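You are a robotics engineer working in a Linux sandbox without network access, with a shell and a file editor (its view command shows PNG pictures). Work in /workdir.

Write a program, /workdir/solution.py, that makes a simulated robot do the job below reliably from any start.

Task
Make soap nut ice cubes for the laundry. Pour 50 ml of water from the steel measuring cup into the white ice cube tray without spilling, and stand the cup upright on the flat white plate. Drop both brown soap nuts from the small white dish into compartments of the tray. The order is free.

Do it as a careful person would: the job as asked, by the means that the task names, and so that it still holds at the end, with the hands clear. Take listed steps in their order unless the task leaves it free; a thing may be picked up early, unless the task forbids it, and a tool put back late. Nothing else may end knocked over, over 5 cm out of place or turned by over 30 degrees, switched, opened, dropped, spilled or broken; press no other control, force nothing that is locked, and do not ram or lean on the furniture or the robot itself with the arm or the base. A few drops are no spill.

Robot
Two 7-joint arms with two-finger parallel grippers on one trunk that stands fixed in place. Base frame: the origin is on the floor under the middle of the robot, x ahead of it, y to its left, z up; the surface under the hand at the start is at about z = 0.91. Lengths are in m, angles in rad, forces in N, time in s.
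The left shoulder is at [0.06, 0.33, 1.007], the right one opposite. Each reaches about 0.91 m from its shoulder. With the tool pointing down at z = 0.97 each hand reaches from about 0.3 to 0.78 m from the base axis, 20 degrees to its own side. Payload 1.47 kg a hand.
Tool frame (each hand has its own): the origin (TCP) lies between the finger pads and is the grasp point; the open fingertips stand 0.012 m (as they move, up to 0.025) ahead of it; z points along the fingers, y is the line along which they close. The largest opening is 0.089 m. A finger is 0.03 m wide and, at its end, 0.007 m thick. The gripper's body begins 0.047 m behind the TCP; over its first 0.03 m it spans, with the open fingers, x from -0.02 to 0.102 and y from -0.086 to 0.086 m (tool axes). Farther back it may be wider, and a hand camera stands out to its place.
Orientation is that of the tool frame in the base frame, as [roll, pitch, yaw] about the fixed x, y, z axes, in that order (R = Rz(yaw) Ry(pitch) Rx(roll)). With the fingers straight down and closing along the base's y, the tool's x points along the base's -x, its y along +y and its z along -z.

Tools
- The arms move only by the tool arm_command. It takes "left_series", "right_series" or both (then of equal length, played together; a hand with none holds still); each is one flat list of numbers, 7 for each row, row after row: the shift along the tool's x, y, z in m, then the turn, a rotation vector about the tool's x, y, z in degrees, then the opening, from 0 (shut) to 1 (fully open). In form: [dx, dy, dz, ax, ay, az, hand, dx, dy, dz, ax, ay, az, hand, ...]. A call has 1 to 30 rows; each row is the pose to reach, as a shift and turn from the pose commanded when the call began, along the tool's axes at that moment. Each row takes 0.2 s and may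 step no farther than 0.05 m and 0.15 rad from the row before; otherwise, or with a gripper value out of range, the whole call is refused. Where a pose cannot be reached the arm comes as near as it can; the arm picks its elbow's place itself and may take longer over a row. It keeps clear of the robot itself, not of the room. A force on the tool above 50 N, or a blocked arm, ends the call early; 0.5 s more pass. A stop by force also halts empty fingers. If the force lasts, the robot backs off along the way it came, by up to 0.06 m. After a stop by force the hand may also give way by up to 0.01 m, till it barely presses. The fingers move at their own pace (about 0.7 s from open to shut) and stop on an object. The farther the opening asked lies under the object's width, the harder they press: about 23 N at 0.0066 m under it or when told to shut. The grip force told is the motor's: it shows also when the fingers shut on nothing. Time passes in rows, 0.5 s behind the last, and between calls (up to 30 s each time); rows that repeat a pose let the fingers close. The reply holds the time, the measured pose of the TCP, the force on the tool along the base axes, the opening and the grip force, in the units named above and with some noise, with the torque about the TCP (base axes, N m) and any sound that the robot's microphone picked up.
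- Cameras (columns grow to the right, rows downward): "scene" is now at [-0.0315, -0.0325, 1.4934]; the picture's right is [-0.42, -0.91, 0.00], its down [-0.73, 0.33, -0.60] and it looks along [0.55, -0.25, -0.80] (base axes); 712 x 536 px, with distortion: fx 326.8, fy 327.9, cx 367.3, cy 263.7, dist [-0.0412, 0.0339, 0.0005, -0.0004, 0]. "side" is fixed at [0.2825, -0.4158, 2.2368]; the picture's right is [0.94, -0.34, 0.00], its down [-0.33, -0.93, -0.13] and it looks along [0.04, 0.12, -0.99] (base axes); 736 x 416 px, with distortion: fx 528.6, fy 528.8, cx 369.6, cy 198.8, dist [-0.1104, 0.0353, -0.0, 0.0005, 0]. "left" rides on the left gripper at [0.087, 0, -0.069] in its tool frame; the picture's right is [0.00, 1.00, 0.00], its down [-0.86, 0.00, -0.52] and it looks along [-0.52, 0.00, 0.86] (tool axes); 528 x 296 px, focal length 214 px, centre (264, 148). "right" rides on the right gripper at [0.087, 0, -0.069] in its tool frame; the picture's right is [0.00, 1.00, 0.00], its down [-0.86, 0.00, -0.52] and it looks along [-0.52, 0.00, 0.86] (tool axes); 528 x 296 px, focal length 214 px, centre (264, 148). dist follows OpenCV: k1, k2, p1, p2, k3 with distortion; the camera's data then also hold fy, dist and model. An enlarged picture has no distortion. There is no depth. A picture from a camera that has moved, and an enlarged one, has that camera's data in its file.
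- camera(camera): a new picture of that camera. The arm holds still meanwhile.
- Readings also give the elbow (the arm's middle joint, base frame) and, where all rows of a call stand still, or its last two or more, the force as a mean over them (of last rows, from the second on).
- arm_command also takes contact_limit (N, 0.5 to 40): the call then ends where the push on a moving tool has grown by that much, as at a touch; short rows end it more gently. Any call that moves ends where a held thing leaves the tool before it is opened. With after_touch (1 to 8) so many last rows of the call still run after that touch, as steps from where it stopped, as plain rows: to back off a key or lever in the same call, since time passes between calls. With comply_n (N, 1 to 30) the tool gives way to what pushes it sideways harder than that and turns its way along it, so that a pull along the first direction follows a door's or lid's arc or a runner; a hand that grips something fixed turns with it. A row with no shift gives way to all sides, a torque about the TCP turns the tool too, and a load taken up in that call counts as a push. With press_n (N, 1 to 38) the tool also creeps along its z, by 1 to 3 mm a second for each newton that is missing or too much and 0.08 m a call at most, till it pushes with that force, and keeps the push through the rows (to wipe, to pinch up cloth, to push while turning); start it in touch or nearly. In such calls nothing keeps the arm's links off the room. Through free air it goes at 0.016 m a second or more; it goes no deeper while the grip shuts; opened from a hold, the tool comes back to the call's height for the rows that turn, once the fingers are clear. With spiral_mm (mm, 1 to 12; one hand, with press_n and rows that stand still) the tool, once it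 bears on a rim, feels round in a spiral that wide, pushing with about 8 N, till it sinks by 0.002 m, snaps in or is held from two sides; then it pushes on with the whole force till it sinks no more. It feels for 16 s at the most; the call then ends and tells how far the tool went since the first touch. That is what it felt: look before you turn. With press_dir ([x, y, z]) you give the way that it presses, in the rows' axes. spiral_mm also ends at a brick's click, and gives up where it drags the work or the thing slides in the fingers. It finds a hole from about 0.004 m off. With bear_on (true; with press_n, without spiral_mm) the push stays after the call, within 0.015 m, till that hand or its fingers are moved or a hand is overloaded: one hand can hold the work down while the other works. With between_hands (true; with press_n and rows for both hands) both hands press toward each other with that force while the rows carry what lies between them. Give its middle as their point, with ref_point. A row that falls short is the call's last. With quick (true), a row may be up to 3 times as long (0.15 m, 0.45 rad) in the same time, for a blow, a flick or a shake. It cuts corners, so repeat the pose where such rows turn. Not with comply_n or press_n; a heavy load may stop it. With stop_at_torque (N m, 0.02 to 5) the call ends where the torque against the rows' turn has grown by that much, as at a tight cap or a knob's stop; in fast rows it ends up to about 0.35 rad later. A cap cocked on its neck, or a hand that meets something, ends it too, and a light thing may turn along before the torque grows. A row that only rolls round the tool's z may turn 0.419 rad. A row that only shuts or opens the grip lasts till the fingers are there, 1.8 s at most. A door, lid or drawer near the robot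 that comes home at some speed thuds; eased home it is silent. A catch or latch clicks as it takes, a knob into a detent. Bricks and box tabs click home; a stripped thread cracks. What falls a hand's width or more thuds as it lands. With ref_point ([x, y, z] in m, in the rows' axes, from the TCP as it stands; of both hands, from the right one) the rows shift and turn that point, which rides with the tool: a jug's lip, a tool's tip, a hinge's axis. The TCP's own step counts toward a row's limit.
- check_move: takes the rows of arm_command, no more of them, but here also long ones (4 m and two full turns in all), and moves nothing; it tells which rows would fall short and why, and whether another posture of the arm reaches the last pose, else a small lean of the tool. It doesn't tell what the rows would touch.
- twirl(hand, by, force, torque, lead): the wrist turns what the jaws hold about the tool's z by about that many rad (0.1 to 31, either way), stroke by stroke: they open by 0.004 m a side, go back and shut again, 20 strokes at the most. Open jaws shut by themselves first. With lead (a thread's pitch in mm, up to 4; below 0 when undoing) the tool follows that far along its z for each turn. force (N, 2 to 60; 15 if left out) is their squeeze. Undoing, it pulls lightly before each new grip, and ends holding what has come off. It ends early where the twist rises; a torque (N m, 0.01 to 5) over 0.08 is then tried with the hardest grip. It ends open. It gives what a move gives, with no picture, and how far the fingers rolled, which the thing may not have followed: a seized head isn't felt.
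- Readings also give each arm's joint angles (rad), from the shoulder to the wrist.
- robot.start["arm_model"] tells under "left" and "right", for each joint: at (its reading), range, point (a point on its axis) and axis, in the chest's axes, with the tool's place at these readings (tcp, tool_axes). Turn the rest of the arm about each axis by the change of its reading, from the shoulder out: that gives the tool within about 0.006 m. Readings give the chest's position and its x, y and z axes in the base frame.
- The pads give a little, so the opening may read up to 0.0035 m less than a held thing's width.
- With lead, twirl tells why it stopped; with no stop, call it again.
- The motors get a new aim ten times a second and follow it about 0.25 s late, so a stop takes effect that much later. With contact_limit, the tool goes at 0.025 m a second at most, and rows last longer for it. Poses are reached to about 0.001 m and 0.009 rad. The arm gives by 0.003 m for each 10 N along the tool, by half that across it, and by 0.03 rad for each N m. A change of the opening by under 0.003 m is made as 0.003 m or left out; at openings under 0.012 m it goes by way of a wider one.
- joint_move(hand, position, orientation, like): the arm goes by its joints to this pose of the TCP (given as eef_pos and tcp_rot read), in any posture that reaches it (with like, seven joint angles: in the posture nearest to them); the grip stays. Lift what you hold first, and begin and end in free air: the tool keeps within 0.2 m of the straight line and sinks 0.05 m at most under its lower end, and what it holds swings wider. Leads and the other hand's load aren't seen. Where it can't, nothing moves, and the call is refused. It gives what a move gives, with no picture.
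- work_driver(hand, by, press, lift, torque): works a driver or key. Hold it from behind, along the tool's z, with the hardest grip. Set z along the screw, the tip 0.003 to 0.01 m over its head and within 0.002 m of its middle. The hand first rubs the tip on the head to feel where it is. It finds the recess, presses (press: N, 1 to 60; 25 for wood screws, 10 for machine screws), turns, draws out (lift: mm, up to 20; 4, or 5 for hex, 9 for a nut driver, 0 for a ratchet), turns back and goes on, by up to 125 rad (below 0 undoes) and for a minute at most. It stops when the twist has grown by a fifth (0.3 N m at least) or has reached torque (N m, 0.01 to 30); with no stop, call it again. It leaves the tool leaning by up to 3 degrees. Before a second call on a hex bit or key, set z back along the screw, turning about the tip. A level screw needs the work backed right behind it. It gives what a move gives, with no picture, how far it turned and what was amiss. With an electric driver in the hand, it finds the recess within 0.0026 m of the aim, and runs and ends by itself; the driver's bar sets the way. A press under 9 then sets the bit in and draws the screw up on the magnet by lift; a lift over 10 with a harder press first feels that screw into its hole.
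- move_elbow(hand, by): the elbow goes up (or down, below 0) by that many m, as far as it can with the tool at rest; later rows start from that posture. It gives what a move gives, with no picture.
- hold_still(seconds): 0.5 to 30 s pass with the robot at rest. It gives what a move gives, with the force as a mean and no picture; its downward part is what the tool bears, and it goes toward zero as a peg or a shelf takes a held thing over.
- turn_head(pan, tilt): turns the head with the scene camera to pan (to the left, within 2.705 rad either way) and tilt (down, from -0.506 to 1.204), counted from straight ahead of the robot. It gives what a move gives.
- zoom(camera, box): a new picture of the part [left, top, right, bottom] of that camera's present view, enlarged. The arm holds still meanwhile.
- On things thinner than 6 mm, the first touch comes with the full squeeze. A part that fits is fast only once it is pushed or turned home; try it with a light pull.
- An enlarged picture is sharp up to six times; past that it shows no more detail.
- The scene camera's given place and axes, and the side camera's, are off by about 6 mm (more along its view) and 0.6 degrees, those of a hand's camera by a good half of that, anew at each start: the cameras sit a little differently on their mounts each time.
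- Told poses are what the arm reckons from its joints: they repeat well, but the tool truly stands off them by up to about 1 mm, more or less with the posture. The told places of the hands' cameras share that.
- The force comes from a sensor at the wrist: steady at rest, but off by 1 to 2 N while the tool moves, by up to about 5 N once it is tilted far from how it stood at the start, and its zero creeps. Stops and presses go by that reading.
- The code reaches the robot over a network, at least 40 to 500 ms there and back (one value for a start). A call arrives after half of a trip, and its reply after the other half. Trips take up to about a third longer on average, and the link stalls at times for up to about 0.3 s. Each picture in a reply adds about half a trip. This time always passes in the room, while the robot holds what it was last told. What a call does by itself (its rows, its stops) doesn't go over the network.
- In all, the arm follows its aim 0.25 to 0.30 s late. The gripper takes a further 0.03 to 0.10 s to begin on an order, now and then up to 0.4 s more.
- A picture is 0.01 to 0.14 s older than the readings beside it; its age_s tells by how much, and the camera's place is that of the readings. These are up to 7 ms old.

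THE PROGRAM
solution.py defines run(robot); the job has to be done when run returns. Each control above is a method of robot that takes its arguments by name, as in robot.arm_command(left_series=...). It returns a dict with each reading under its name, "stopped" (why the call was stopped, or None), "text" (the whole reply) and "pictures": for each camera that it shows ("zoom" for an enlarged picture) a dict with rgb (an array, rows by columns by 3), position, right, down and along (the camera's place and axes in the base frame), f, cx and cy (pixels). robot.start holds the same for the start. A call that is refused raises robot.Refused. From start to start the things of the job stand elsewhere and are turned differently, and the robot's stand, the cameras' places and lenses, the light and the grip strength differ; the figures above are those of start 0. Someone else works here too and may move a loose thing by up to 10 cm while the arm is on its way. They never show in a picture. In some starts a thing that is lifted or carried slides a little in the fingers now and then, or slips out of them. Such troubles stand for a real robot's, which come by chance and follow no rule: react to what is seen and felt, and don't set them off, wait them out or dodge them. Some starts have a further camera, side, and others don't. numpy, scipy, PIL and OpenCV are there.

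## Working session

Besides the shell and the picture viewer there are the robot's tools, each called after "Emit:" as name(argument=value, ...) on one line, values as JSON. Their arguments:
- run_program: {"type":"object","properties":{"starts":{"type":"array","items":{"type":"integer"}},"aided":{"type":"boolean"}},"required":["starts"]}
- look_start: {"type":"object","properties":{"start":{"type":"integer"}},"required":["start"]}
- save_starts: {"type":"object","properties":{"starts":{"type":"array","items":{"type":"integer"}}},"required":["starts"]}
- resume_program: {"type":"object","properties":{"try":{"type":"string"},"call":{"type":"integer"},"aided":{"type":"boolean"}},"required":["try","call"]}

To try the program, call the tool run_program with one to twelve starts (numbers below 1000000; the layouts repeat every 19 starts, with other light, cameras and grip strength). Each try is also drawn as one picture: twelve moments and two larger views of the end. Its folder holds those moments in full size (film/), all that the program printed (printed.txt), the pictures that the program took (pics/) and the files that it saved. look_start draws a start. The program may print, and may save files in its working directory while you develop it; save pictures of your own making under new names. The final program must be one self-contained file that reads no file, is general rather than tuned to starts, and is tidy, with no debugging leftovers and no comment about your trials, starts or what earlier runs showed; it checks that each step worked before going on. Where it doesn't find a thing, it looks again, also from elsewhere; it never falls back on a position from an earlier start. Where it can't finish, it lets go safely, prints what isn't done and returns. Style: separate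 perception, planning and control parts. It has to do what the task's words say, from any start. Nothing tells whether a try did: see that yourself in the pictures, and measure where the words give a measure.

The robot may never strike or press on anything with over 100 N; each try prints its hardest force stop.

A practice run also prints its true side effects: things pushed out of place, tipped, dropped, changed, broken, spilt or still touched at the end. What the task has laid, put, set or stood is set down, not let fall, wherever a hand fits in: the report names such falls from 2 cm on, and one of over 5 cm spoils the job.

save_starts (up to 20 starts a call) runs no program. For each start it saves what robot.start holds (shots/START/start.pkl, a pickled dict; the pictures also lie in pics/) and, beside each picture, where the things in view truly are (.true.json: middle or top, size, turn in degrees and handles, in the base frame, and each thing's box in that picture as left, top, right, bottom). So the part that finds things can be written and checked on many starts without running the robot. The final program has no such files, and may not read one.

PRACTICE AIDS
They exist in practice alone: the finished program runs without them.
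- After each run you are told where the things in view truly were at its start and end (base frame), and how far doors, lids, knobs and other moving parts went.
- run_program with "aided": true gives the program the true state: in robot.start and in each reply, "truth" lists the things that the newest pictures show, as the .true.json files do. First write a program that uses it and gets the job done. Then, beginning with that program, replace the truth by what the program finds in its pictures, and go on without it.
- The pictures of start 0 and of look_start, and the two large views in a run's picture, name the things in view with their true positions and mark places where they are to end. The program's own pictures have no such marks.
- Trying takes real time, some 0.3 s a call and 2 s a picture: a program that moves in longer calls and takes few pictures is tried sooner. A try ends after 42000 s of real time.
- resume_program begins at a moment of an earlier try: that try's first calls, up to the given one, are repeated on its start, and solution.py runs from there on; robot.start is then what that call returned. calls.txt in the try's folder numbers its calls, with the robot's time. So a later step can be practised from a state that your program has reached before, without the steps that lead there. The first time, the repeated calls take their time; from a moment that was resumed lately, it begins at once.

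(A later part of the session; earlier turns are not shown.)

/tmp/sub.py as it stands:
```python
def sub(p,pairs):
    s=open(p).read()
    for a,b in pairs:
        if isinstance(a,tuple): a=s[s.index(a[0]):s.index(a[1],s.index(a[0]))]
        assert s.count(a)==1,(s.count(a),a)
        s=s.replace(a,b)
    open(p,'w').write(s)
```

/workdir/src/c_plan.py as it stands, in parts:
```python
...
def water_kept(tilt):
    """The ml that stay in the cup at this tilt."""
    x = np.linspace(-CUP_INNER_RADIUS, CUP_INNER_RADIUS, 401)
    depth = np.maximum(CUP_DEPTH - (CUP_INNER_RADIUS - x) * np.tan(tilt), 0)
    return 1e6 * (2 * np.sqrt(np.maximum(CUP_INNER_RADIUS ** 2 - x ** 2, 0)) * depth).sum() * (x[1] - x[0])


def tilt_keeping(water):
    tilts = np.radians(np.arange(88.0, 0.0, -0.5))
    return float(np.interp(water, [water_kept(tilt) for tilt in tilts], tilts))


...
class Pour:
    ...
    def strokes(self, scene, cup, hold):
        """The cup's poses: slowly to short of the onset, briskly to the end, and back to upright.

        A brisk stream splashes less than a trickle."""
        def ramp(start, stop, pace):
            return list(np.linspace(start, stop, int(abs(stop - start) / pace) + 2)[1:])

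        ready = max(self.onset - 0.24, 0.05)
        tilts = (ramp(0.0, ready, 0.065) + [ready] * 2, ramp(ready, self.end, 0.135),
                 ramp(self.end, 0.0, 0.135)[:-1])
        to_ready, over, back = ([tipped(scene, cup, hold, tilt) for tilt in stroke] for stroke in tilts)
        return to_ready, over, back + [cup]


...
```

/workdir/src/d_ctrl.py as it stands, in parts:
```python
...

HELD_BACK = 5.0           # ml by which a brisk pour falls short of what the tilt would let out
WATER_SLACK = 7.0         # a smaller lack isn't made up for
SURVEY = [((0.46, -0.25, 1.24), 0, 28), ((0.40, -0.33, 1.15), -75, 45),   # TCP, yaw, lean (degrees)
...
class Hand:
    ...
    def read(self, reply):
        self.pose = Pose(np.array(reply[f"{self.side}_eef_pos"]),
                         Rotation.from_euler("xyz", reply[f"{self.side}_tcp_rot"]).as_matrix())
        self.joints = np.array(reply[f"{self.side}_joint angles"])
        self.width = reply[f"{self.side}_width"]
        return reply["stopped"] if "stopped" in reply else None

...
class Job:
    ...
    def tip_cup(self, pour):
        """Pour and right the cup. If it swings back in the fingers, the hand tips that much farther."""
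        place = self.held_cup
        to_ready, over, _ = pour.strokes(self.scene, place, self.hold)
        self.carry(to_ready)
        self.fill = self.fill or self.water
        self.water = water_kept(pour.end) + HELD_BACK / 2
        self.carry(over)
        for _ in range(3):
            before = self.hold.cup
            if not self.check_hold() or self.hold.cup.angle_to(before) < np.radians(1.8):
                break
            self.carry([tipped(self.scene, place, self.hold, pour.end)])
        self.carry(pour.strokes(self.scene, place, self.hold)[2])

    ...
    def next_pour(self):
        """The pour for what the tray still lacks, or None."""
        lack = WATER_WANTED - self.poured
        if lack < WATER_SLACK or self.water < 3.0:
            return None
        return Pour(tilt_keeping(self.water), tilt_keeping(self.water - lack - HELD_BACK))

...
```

Emit:
run_program(starts=[1012,1018,1021,1035])

```text
start 1012: the program ran to its end; ended at 146 s after 81 calls; force stops 0; side effects: none; picture: runs/024_start1012/film.png
truly, at the start (base frame, m): measuring cup middle [0.343, -0.522, 0.936], turned -163.0 degrees; ice cube tray middle [0.35, -0.2, 0.926], turned -90.0 degrees; side plate middle [0.555, -0.285, 0.92], turned -90.0 degrees; soap nut middle [0.474, -0.111, 0.923], turned -107.0 degrees; soap nut middle [0.517, -0.125, 0.924], turned 157.0 degrees; whipping disc middle [0.497, 0.007, 0.942], turned to -0.0 degrees (shut 0.0, open 360.0); soap nut dish middle [0.486, -0.104, 0.925], turned -89.0 degrees; blender foot middle [0.574, 0.007, 0.941], turned -90.0 degrees; kitchen scale tare button middle [0.5, -0.529, 0.929], slid to -0.0 (shut 0.0, open 0.002)
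truly, at the end (base frame, m): measuring cup middle [0.518, -0.304, 0.942], turned -154.0 degrees; ice cube tray middle [0.35, -0.2, 0.926], turned -90.0 degrees; side plate middle [0.555, -0.285, 0.92], turned -90.0 degrees; soap nut middle [0.363, -0.132, 0.922], turned -26.0 degrees; soap nut middle [0.323, -0.123, 0.923], turned -103.0 degrees; measuring jug middle [0.745, -0.26, 0.982], turned 110.0 degrees; soap nut dish middle [0.486, -0.105, 0.925], turned -89.0 degrees; kitchen scale middle [0.59, -0.48, 0.919], turned -94.0 degrees; blender cord middle [0.773, -0.119, 0.926]; kitchen scale tare button middle [0.5, -0.529, 0.929], slid to -0.0 (shut 0.0, open 0.002); blender foot middle [0.574, 0.007, 0.941], turned -90.0 degrees; whipping disc middle [0.497, 0.007, 0.942], turned to -0.0 degrees (shut 0.0, open 360.0); kettle lid middle [0.825, -0.456, 1.125], turned to -0.0 degrees (shut 0.0, open 82.0); kitchen roll middle [0.895, -0.27, 1.025], turned -90.0 degrees; kettle switch middle [0.752, -0.538, 0.948], turned to 0.0 degrees (shut 0.0, open 14.0); kettle middle [0.834, -0.483, 1.024], turned -70.0 degrees
truly, parts that move: whipping disc turns from 0 (shut) to 360 (open) degrees: -0 at the start, -0 to -0 on the way, -0 at the end; kitchen scale tare button slides from 0 (shut) to 2 (open) mm: -0 at the start, -0 to -0 on the way, -0 at the end; kettle lid turns from 0 (shut) to 82 (open) degrees: -0 at the start, -0 to -0 on the way, -0 at the end; blender high speed button slides from 0 (shut) to 3 (open) mm: -0 at the start, -0 to -0 on the way, -0 at the end; blender low speed button slides from 0 (shut) to 3 (open) mm: -0 at the start, -0 to -0 on the way, -0 at the end; kettle switch turns from 0 (shut) to 14 (open) degrees: 0 at the start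, 0 to 0 on the way, 0 at the end
Soap nuts in the tray: 2. Water poured: about 55 ml.

start 1018: the program ran to its end; ended at 108 s after 79 calls; force stops 0; side effects: none; picture: runs/024_start1018/film.png
truly, at the start (base frame, m): measuring cup middle [0.303, -0.449, 0.936], turned 171.0 degrees; ice cube tray middle [0.3, -0.234, 0.926], turned -93.0 degrees; side plate middle [0.555, -0.335, 0.92], turned -90.0 degrees; soap nut middle [0.475, -0.162, 0.923], turned -115.0 degrees; soap nut middle [0.517, -0.175, 0.924], turned 156.0 degrees; whipping disc middle [0.497, -0.043, 0.942], turned to -0.0 degrees (shut 0.0, open 360.0); kitchen scale tare button middle [0.5, -0.579, 0.929], slid to -0.0 (shut 0.0, open 0.002); soap nut dish middle [0.486, -0.154, 0.925], turned -89.0 degrees; blender foot middle [0.574, -0.043, 0.941], turned -90.0 degrees; kitchen scale middle [0.59, -0.53, 0.919], turned -94.0 degrees; glass bowl middle [0.635, 0.2, 0.97], turned -90.0 degrees
truly, at the end (base frame, m): measuring cup middle [0.514, -0.333, 0.942], turned 179.0 degrees; ice cube tray middle [0.3, -0.234, 0.926], turned -93.0 degrees; side plate middle [0.555, -0.335, 0.92], turned -90.0 degrees; soap nut middle [0.316, -0.166, 0.922], turned 47.0 degrees; soap nut middle [0.278, -0.159, 0.923], turned -104.0 degrees; measuring jug middle [0.745, -0.31, 0.982], turned 110.0 degrees; kitchen scale middle [0.59, -0.53, 0.919], turned -94.0 degrees; soap nut dish middle [0.486, -0.154, 0.925], turned -89.0 degrees; kitchen scale tare button middle [0.5, -0.579, 0.929], slid to -0.0 (shut 0.0, open 0.002); blender cord middle [0.773, -0.169, 0.926]; kettle lid middle [0.825, -0.506, 1.125], turned to -0.0 degrees (shut 0.0, open 82.0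); blender foot middle [0.574, -0.043, 0.941], turned -90.0 degrees; kettle switch middle [0.752, -0.588, 0.948], turned to 0.0 degrees (shut 0.0, open 14.0); kettle middle [0.834, -0.533, 1.024], turned -70.0 degrees; whipping disc middle [0.497, -0.043, 0.942], turned to -0.0 degrees (shut 0.0, open 360.0); kettle base middle [0.824, -0.503, 0.921], turned -70.0 degrees
truly, parts that move: whipping disc turns from 0 (shut) to 360 (open) degrees: -0 at the start, -0 to -0 on the way, -0 at the end; kitchen scale tare button slides from 0 (shut) to 2 (open) mm: -0 at the start, -0 to -0 on the way, -0 at the end; blender high speed button slides from 0 (shut) to 3 (open) mm: -0 at the start, -0 to -0 on the way, -0 at the end; kettle switch turns from 0 (shut) to 14 (open) degrees: 0 at the start, 0 to 0 on the way, 0 at the end; kettle lid turns from 0 (shut) to 82 (open) degrees: -0 at the start, -0 to -0 on the way, -0 at the end
Soap nuts in the tray: 2. Water poured: about 48 ml.

start 1021: the program ran to its end; ended at 135 s after 83 calls; force stops 0; side effects: none; picture: runs/024_start1021/film.png
truly, at the start (base frame, m): measuring cup middle [0.326, -0.551, 0.936], turned 171.0 degrees; ice cube tray middle [0.33, -0.246, 0.926], turned -105.0 degrees; side plate middle [0.555, -0.335, 0.92], turned -90.0 degrees; soap nut middle [0.471, -0.155, 0.923], turned -93.0 degrees; soap nut middle [0.518, -0.175, 0.924], turned 157.0 degrees; whipping disc middle [0.497, -0.043, 0.942], turned to -0.0 degrees (shut 0.0, open 360.0); soap nut dish middle [0.486, -0.154, 0.925], turned -89.0 degrees; blender foot middle [0.574, -0.043, 0.941], turned -90.0 degrees; kitchen scale tare button middle [0.5, -0.579, 0.929], slid to -0.0 (shut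 0.0, open 0.002); glass bowl middle [0.635, 0.2, 0.97], turned -90.0 degrees
truly, at the end (base frame, m): measuring cup middle [0.516, -0.324, 0.942], turned 165.0 degrees; ice cube tray middle [0.33, -0.246, 0.926], turned -105.0 degrees; side plate middle [0.555, -0.335, 0.92], turned -90.0 degrees; soap nut middle [0.365, -0.185, 0.922], turned 164.0 degrees; soap nut middle [0.324, -0.175, 0.92], turned 27.0 degrees; measuring jug middle [0.745, -0.31, 0.982], turned 110.0 degrees; kitchen scale middle [0.59, -0.53, 0.919], turned -94.0 degrees; soap nut dish middle [0.486, -0.154, 0.925], turned -89.0 degrees; kitchen scale tare button middle [0.5, -0.579, 0.929], slid to -0.0 (shut 0.0, open 0.002); blender cord middle [0.773, -0.169, 0.926]; kettle lid middle [0.826, -0.506, 1.125], turned to -0.0 degrees (shut 0.0, open 82.0); blender foot middle [0.574, -0.043, 0.941], turned -90.0 degrees; kettle switch middle [0.752, -0.588, 0.948], turned to 0.0 degrees (shut 0.0, open 14.0); whipping disc middle [0.497, -0.043, 0.942], turned to -0.0 degrees (shut 0.0, open 360.0); kettle middle [0.835, -0.533, 1.024], turned -70.0 degrees; kettle base middle [0.824, -0.503, 0.921], turned -70.0 degrees
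truly, parts that move: whipping disc turns from 0 (shut) to 360 (open) degrees: -0 at the start, -0 to -0 on the way, -0 at the end; kitchen scale tare button slides from 0 (shut) to 2 (open) mm: -0 at the start, -0 to -0 on the way, -0 at the end; blender high speed button slides from 0 (shut) to 3 (open) mm: -0 at the start, -0 to -0 on the way, -0 at the end; kettle switch turns from 0 (shut) to 14 (open) degrees: 0 at the start, 0 to 0 on the way, 0 at the end; kettle lid turns from 0 (shut) to 82 (open) degrees: -0 at the start, -0 to -0 on the way, -0 at the end
Soap nuts in the tray: 2. Water poured: about 53 ml.

start 1035: the program ran to its end; ended at 128 s after 82 calls; force stops 0; side effects: none; picture: runs/024_start1035/film.png
truly, at the start (base frame, m): measuring cup middle [0.341, -0.263, 0.936], turned -148.0 degrees; ice cube tray middle [0.375, 0.001, 0.926], turned 99.0 degrees; side plate middle [0.605, -0.235, 0.92], turned -90.0 degrees; soap nut middle [0.523, -0.058, 0.923], turned -99.0 degrees; soap nut middle [0.568, -0.075, 0.924], turned 156.0 degrees; whipping disc middle [0.547, 0.057, 0.942], turned to -0.0 degrees (shut 0.0, open 360.0); soap nut dish middle [0.536, -0.054, 0.925], turned -89.0 degrees; blender foot middle [0.624, 0.057, 0.941], turned -90.0 degrees
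truly, at the end (base frame, m): measuring cup middle [0.565, -0.24, 0.942], turned -172.0 degrees; ice cube tray middle [0.375, 0.001, 0.926], turned 99.0 degrees; side plate middle [0.605, -0.235, 0.92], turned -90.0 degrees; soap nut middle [0.405, -0.072, 0.922], turned 73.0 degrees; soap nut middle [0.365, -0.068, 0.921], turned -142.0 degrees; measuring jug middle [0.795, -0.21, 0.982], turned 110.0 degrees; soap nut dish middle [0.536, -0.055, 0.925], turned -89.0 degrees; kitchen scale middle [0.64, -0.43, 0.919], turned -94.0 degrees; blender cord middle [0.823, -0.069, 0.926]; kitchen scale tare button middle [0.55, -0.479, 0.929], slid to -0.0 (shut 0.0, open 0.002); blender foot middle [0.624, 0.057, 0.941], turned -90.0 degrees; whipping disc middle [0.547, 0.057, 0.942], turned to -0.0 degrees (shut 0.0, open 360.0); kettle lid middle [0.875, -0.406, 1.125], turned to -0.0 degrees (shut 0.0, open 82.0); kitchen roll middle [0.945, -0.22, 1.025], turned -90.0 degrees; kettle switch middle [0.802, -0.488, 0.948], turned to 0.0 degrees (shut 0.0, open 14.0); kettle middle [0.884, -0.433, 1.024], turned -70.0 degrees
truly, parts that move: whipping disc turns from 0 (shut) to 360 (open) degrees: -0 at the start, -0 to -0 on the way, -0 at the end; kitchen scale tare button slides from 0 (shut) to 2 (open) mm: -0 at the start, -0 to -0 on the way, -0 at the end; blender high speed button slides from 0 (shut) to 3 (open) mm: -0 at the start, -0 to -0 on the way, -0 at the end; blender low speed button slides from 0 (shut) to 3 (open) mm: -0 at the start, -0 to -0 on the way, -0 at the end; jar cupboard door turns from 0 (shut) to 108 (open) degrees: 0 at the start, 0 to 0 on the way, 0 at the end; kettle switch turns from 0 (shut) to 14 (open) degrees: 0 at the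 start, 0 to 0 on the way, 0 at the end; kettle lid turns from 0 (shut) to 82 (open) degrees: -0 at the start, -0 to -0 on the way, -0 at the end
Soap nuts in the tray: 2. Water poured: about 52 ml.
```

```bash
cd /workdir; cp solution.py sol_024.py; for s in 1012 1018 1021 1035; do echo "== $s"; sed -n '/inspect_cup/,$p' runs/024_start$s/log.txt | grep -v "find_held\|check_hold\|measure_rim\|update\|feel" | cut -c1-110; done
```

```text
== 1012
95.5 inspect_cup() 
95.5 next_pour() Pour(40.9,65.7)
100.2 cup_unmoved() True
grip 0.000 -> 0.0775 at (0.3830,-0.5112,0.9482|-9)
   sits [1.0, -0.6, -0.2] pitch 0.0 width 0.0775 water 77.1
108.8 take_cup(-0.1521) True
   sits [1.0, -1.2, 0.3] pitch 0.1 width 0.0775 water 77.1
   sits [1.0, -0.6, 0.3] pitch 0.0 width 0.0775 water 77.1
120.1 bring_cup_to_tray(Pour(40.9,65.7)) True
   sits [0.1, -0.6, -0.7] pitch -0.4 width 0.0775 water 24.6
129.1 tip_cup(Pour(40.9,65.7)) 
   sits [0.1, -0.6, -0.2] pitch -0.7 width 0.0775 water 24.6
grip 0.089 -> 0.0888 at (0.5554,-0.2860,0.9546|0)
140.9 set_cup_down(0.9160) 
140.9 stand_cup_on_plate() 
144.2 water_in() 21.8137
144.2 cup_as_expected() True
144.2 next_pour() 
144.2 cup_on_plate() True
144.2 pour_water() 
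== 1018
72.2 inspect_cup() 
72.2 next_pour() Pour(33.8,52.5)
75.4 cup_unmoved() True
grip 0.000 -> 0.0777 at (0.3463,-0.4547,0.9497|-10)
   sits [-0.5, 0.6, -1.0] pitch 0.5 width 0.0777 water 100.8
81.5 take_cup(-0.1745) True
   sits [-0.2, 0.6, -1.0] pitch 0.7 width 0.0777 water 100.8
   sits [-0.2, 0.6, -0.5] pitch -0.0 width 0.0777 water 100.8
88.9 bring_cup_to_tray(Pour(33.8,52.5)) True
   sits [-1.7, 0.6, -0.5] pitch -0.3 width 0.0777 water 48.3
95.4 tip_cup(Pour(33.8,52.5)) 
   sits [-0.8, 0.6, -1.0] pitch 0.1 width 0.0777 water 48.3
grip 0.089 -> 0.0889 at (0.5577,-0.3339,0.9562|-2)
104.9 set_cup_down(0.9160) 
104.9 stand_cup_on_plate() 
107.8 water_in() 53.0299
107.8 cup_as_expected() True
107.8 next_pour() 
107.8 cup_on_plate() True
107.8 pour_water() 
== 1021
86.4 inspect_cup() 
86.4 next_pour() Pour(40.3,64.5)
90.4 cup_unmoved() True
grip 0.000 -> 0.0774 at (0.3670,-0.5564,0.9493|-10)
   sits [0.4, -0.0, 0.9] pitch -2.6 width 0.0771 water 78.8
98.1 take_cup(-0.1745) True
   sits [0.4, -0.0, 0.9] pitch -2.3 width 0.0771 water 78.8
   sits [0.7, -0.0, 0.4] pitch -2.3 width 0.0771 water 78.8
108.4 bring_cup_to_tray(Pour(40.3,64.5)) True
   sits [-0.5, 0.6, -1.1] pitch -3.1 width 0.0771 water 26.3
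116.8 tip_cup(Pour(40.3,64.5)) 
   sits [0.0, -0.0, 0.9] pitch -3.2 width 0.0771 water 26.3
grip 0.089 -> 0.0883 at (0.5543,-0.3337,0.9536|-15)
127.9 set_cup_down(0.9160) 
127.9 stand_cup_on_plate() 
133.8 water_in() 25.9508
133.8 cup_as_expected() True
133.8 next_pour() 
133.8 cup_on_plate() True
133.8 pour_water() 
== 1035
81.9 inspect_cup() 
81.9 next_pour() Pour(35.3,54.8)
88.6 cup_unmoved() True
grip 0.000 -> 0.0777 at (0.3772,-0.2401,0.9481|33)
   sits [0.2, -0.6, 0.9] pitch -0.1 width 0.0777 water 95.9
96.2 take_cup(0.5760) True
   sits [0.5, -1.2, 0.9] pitch 0.0 width 0.0777 water 95.9
   sits [0.5, -0.6, 0.9] pitch -0.2 width 0.0777 water 95.9
105.5 bring_cup_to_tray(Pour(35.3,54.8)) True
   sits [-0.1, -0.6, -0.1] pitch -0.2 width 0.0777 water 43.4
113.0 tip_cup(Pour(35.3,54.8)) 
   sits [0.2, -0.6, -0.1] pitch -0.1 width 0.0777 water 43.4
grip 0.089 -> 0.0887 at (0.6065,-0.2337,0.9542|9)
124.1 set_cup_down(0.9160) 
124.1 stand_cup_on_plate() 
127.0 water_in() 44.3797
127.0 cup_as_expected() True
127.0 next_pour() 
127.0 cup_on_plate() True
127.0 pour_water() 
```

View /workdir/runs/024_start1012/film.png

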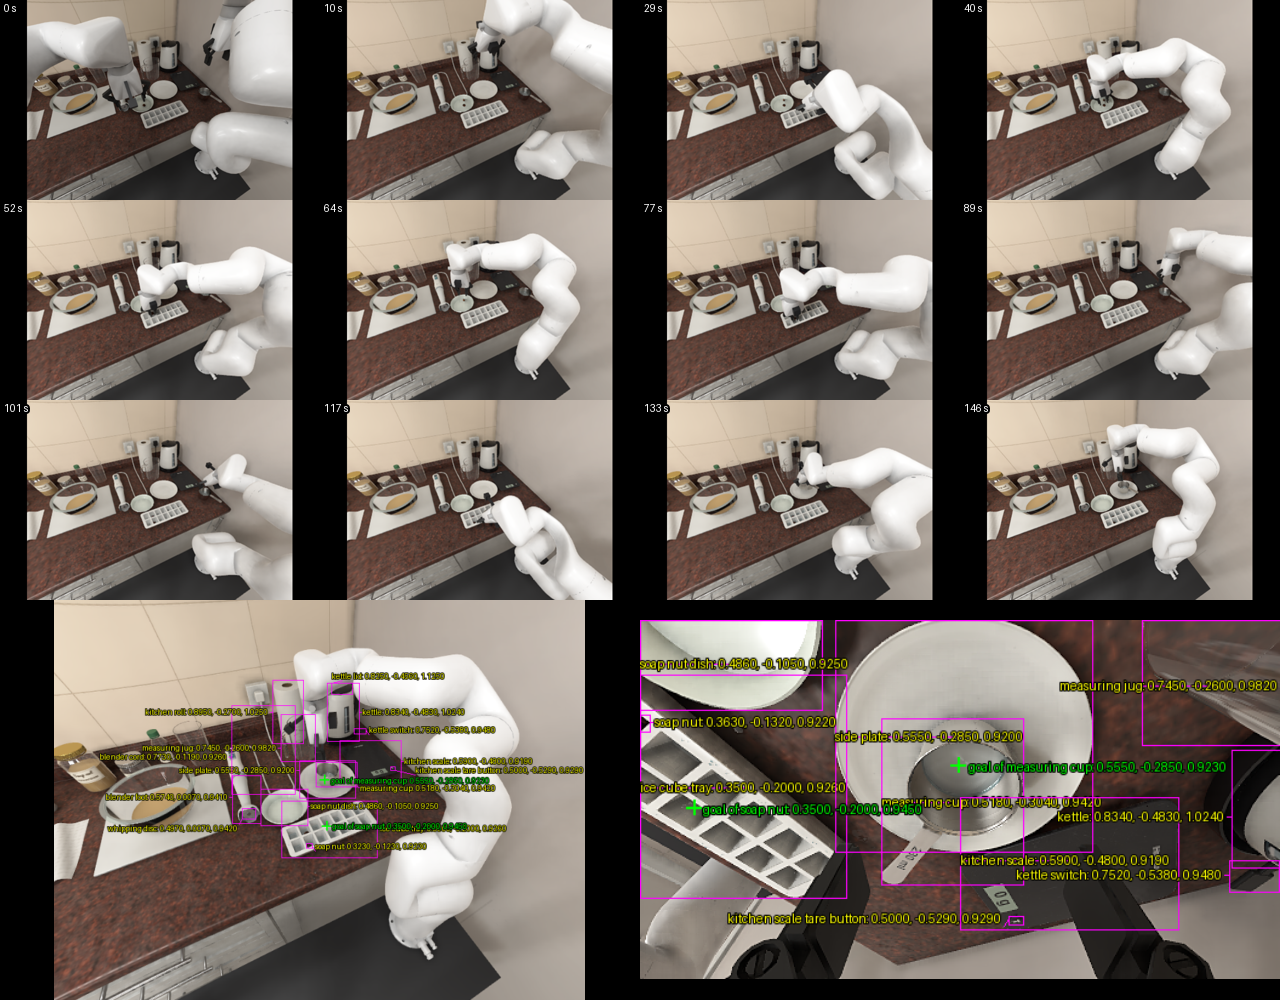

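```bash
cd /workdir && ls runs/024_start1012/ runs/024_start1012/film; ls runs/024_start1012/pics | tail -8; cat mont.py; python3 mont.py v/a.png 2 1.3 $(for s in 1012 1018 1021 1035; do ls runs/024_start$s/pics/*right.png | tail -2; done)
```

```text
runs/024_start1012/:
calls.txt
film
film.png
log.txt
pics
printed.txt
solution.py

runs/024_start1012/film:
00_0s.png
01_10s.png
02_29s.png
03_40s.png
04_52s.png
05_64s.png
06_77s.png
07_89s.png
08_101s.png
09_117s.png
10_133s.png
11_146s.png
094_right.json
094_right.png
095_zoom.json
095_zoom.png
101_zoom.json
101_zoom.png
102_right.json
102_right.png
import sys
from PIL import Image,ImageDraw
out=sys.argv[1]; cols=int(sys.argv[2]); sc=float(sys.argv[3]); fs=sys.argv[4:]
ims=[Image.open(f).convert('RGB') for f in fs]
ims=[i.resize((int(i.width*sc),int(i.height*sc)),Image.LANCZOS) for i in ims]
w=max(i.width for i in ims);h=max(i.height for i in ims)
W=Image.new('RGB',(w*cols,h*((len(ims)+cols-1)//cols)))
for k,(i,f) in enumerate(zip(ims,fs)):
    ImageDraw.Draw(i).text((3,3),'/'.join(f.split('/')[-3:]),fill=(0,255,0))
    W.paste(i,(w*(k%cols),h*(k//cols)))
W.save(out)
```

View /workdir/v/a.png

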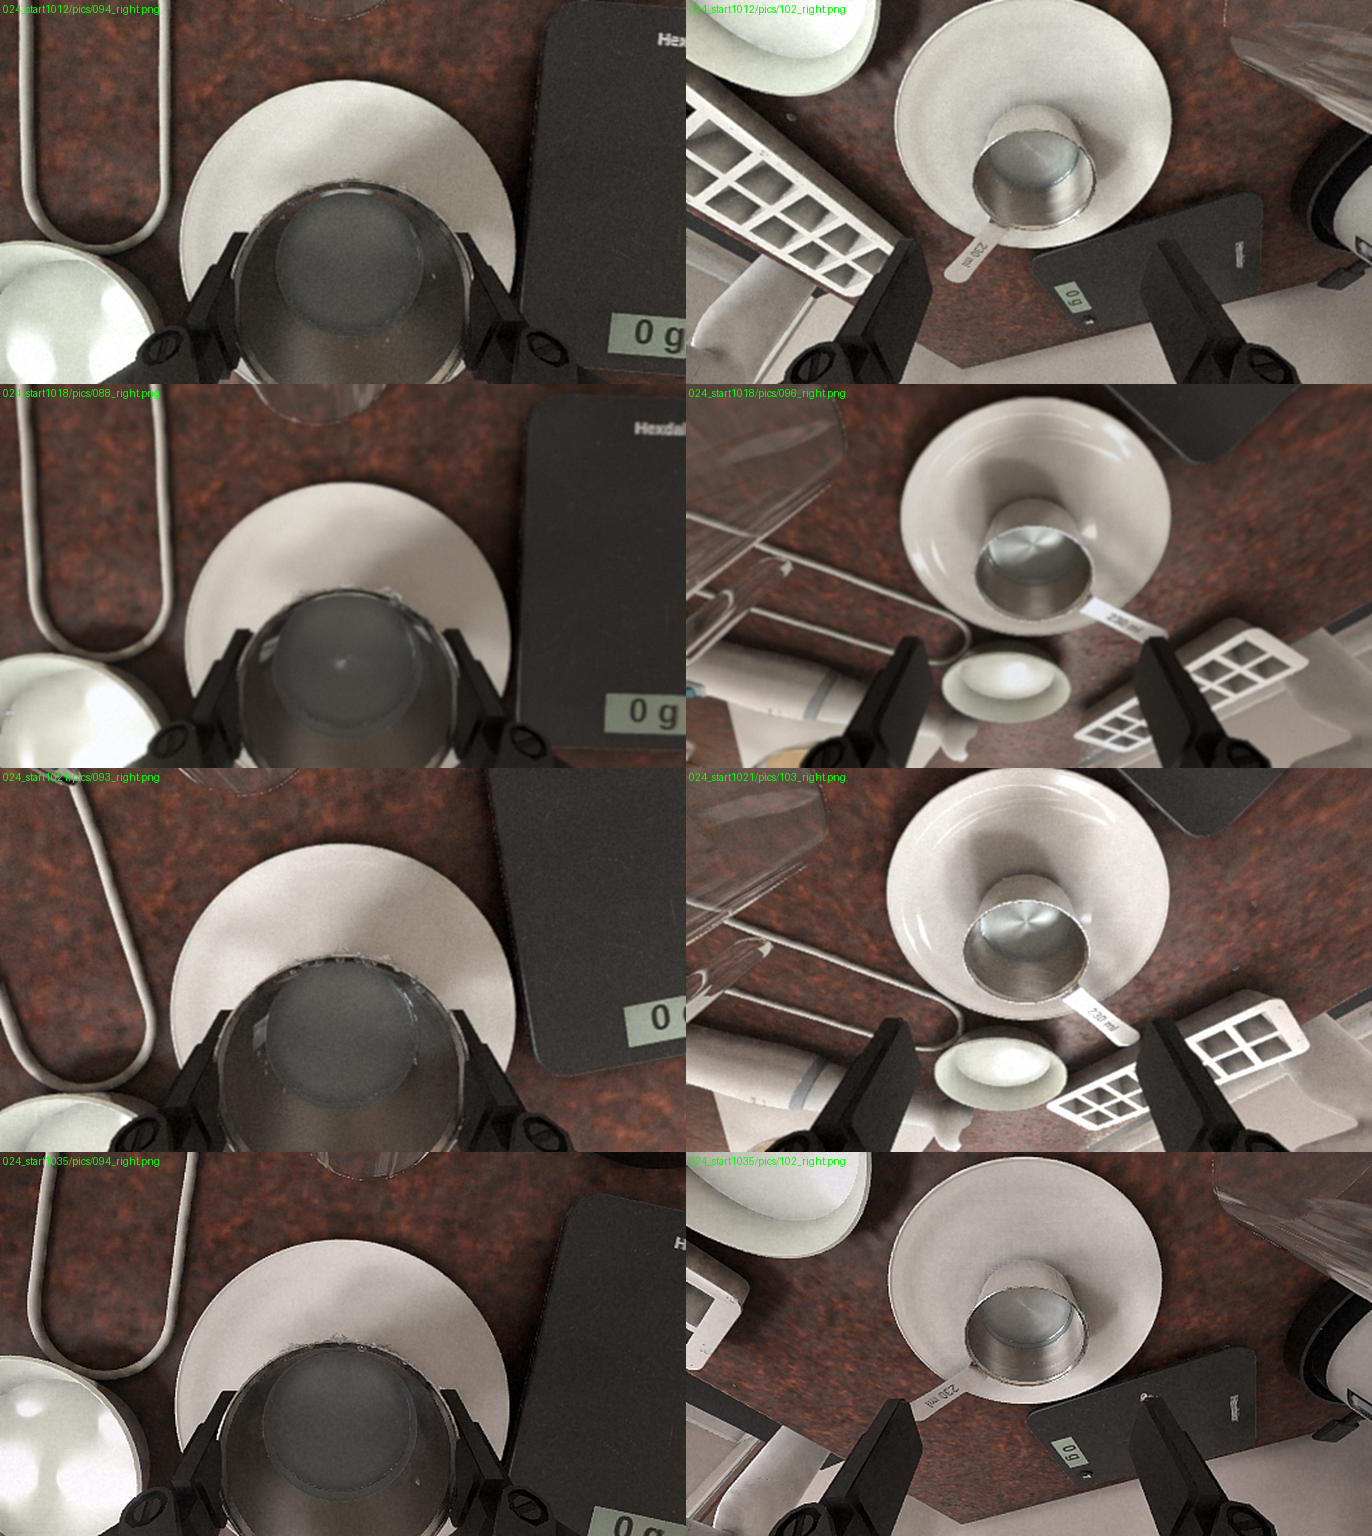

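```bash
cd /workdir && python3 - <<'E'
exec(open('/tmp/sub.py').read())
sub('/workdir/src/d_ctrl.py',[
("HELD_BACK = 5.0           # ml by which a brisk pour falls short of what the tilt would let out\n",
 "HELD_BACK = 1.14          # a brisk pour leaves this many times the water that its tilt would keep\n"),
("self.water = water_kept(pour.end) + HELD_BACK / 2","self.water = water_kept(pour.end) * HELD_BACK"),
("tilt_keeping(self.water - lack - HELD_BACK))","tilt_keeping((self.water - lack) / HELD_BACK))"),
])
sub('/workdir/src/c_plan.py',[
("ramp(ready, self.end, 0.135),\n","ramp(ready, self.end, 0.135) + [self.end],\n"),
])
E
./build.sh src/z_log.py; awk 'length>110 {print FILENAME": "FNR": "length}' src/[a-d]*.py | wc -l
```

```text
13
```

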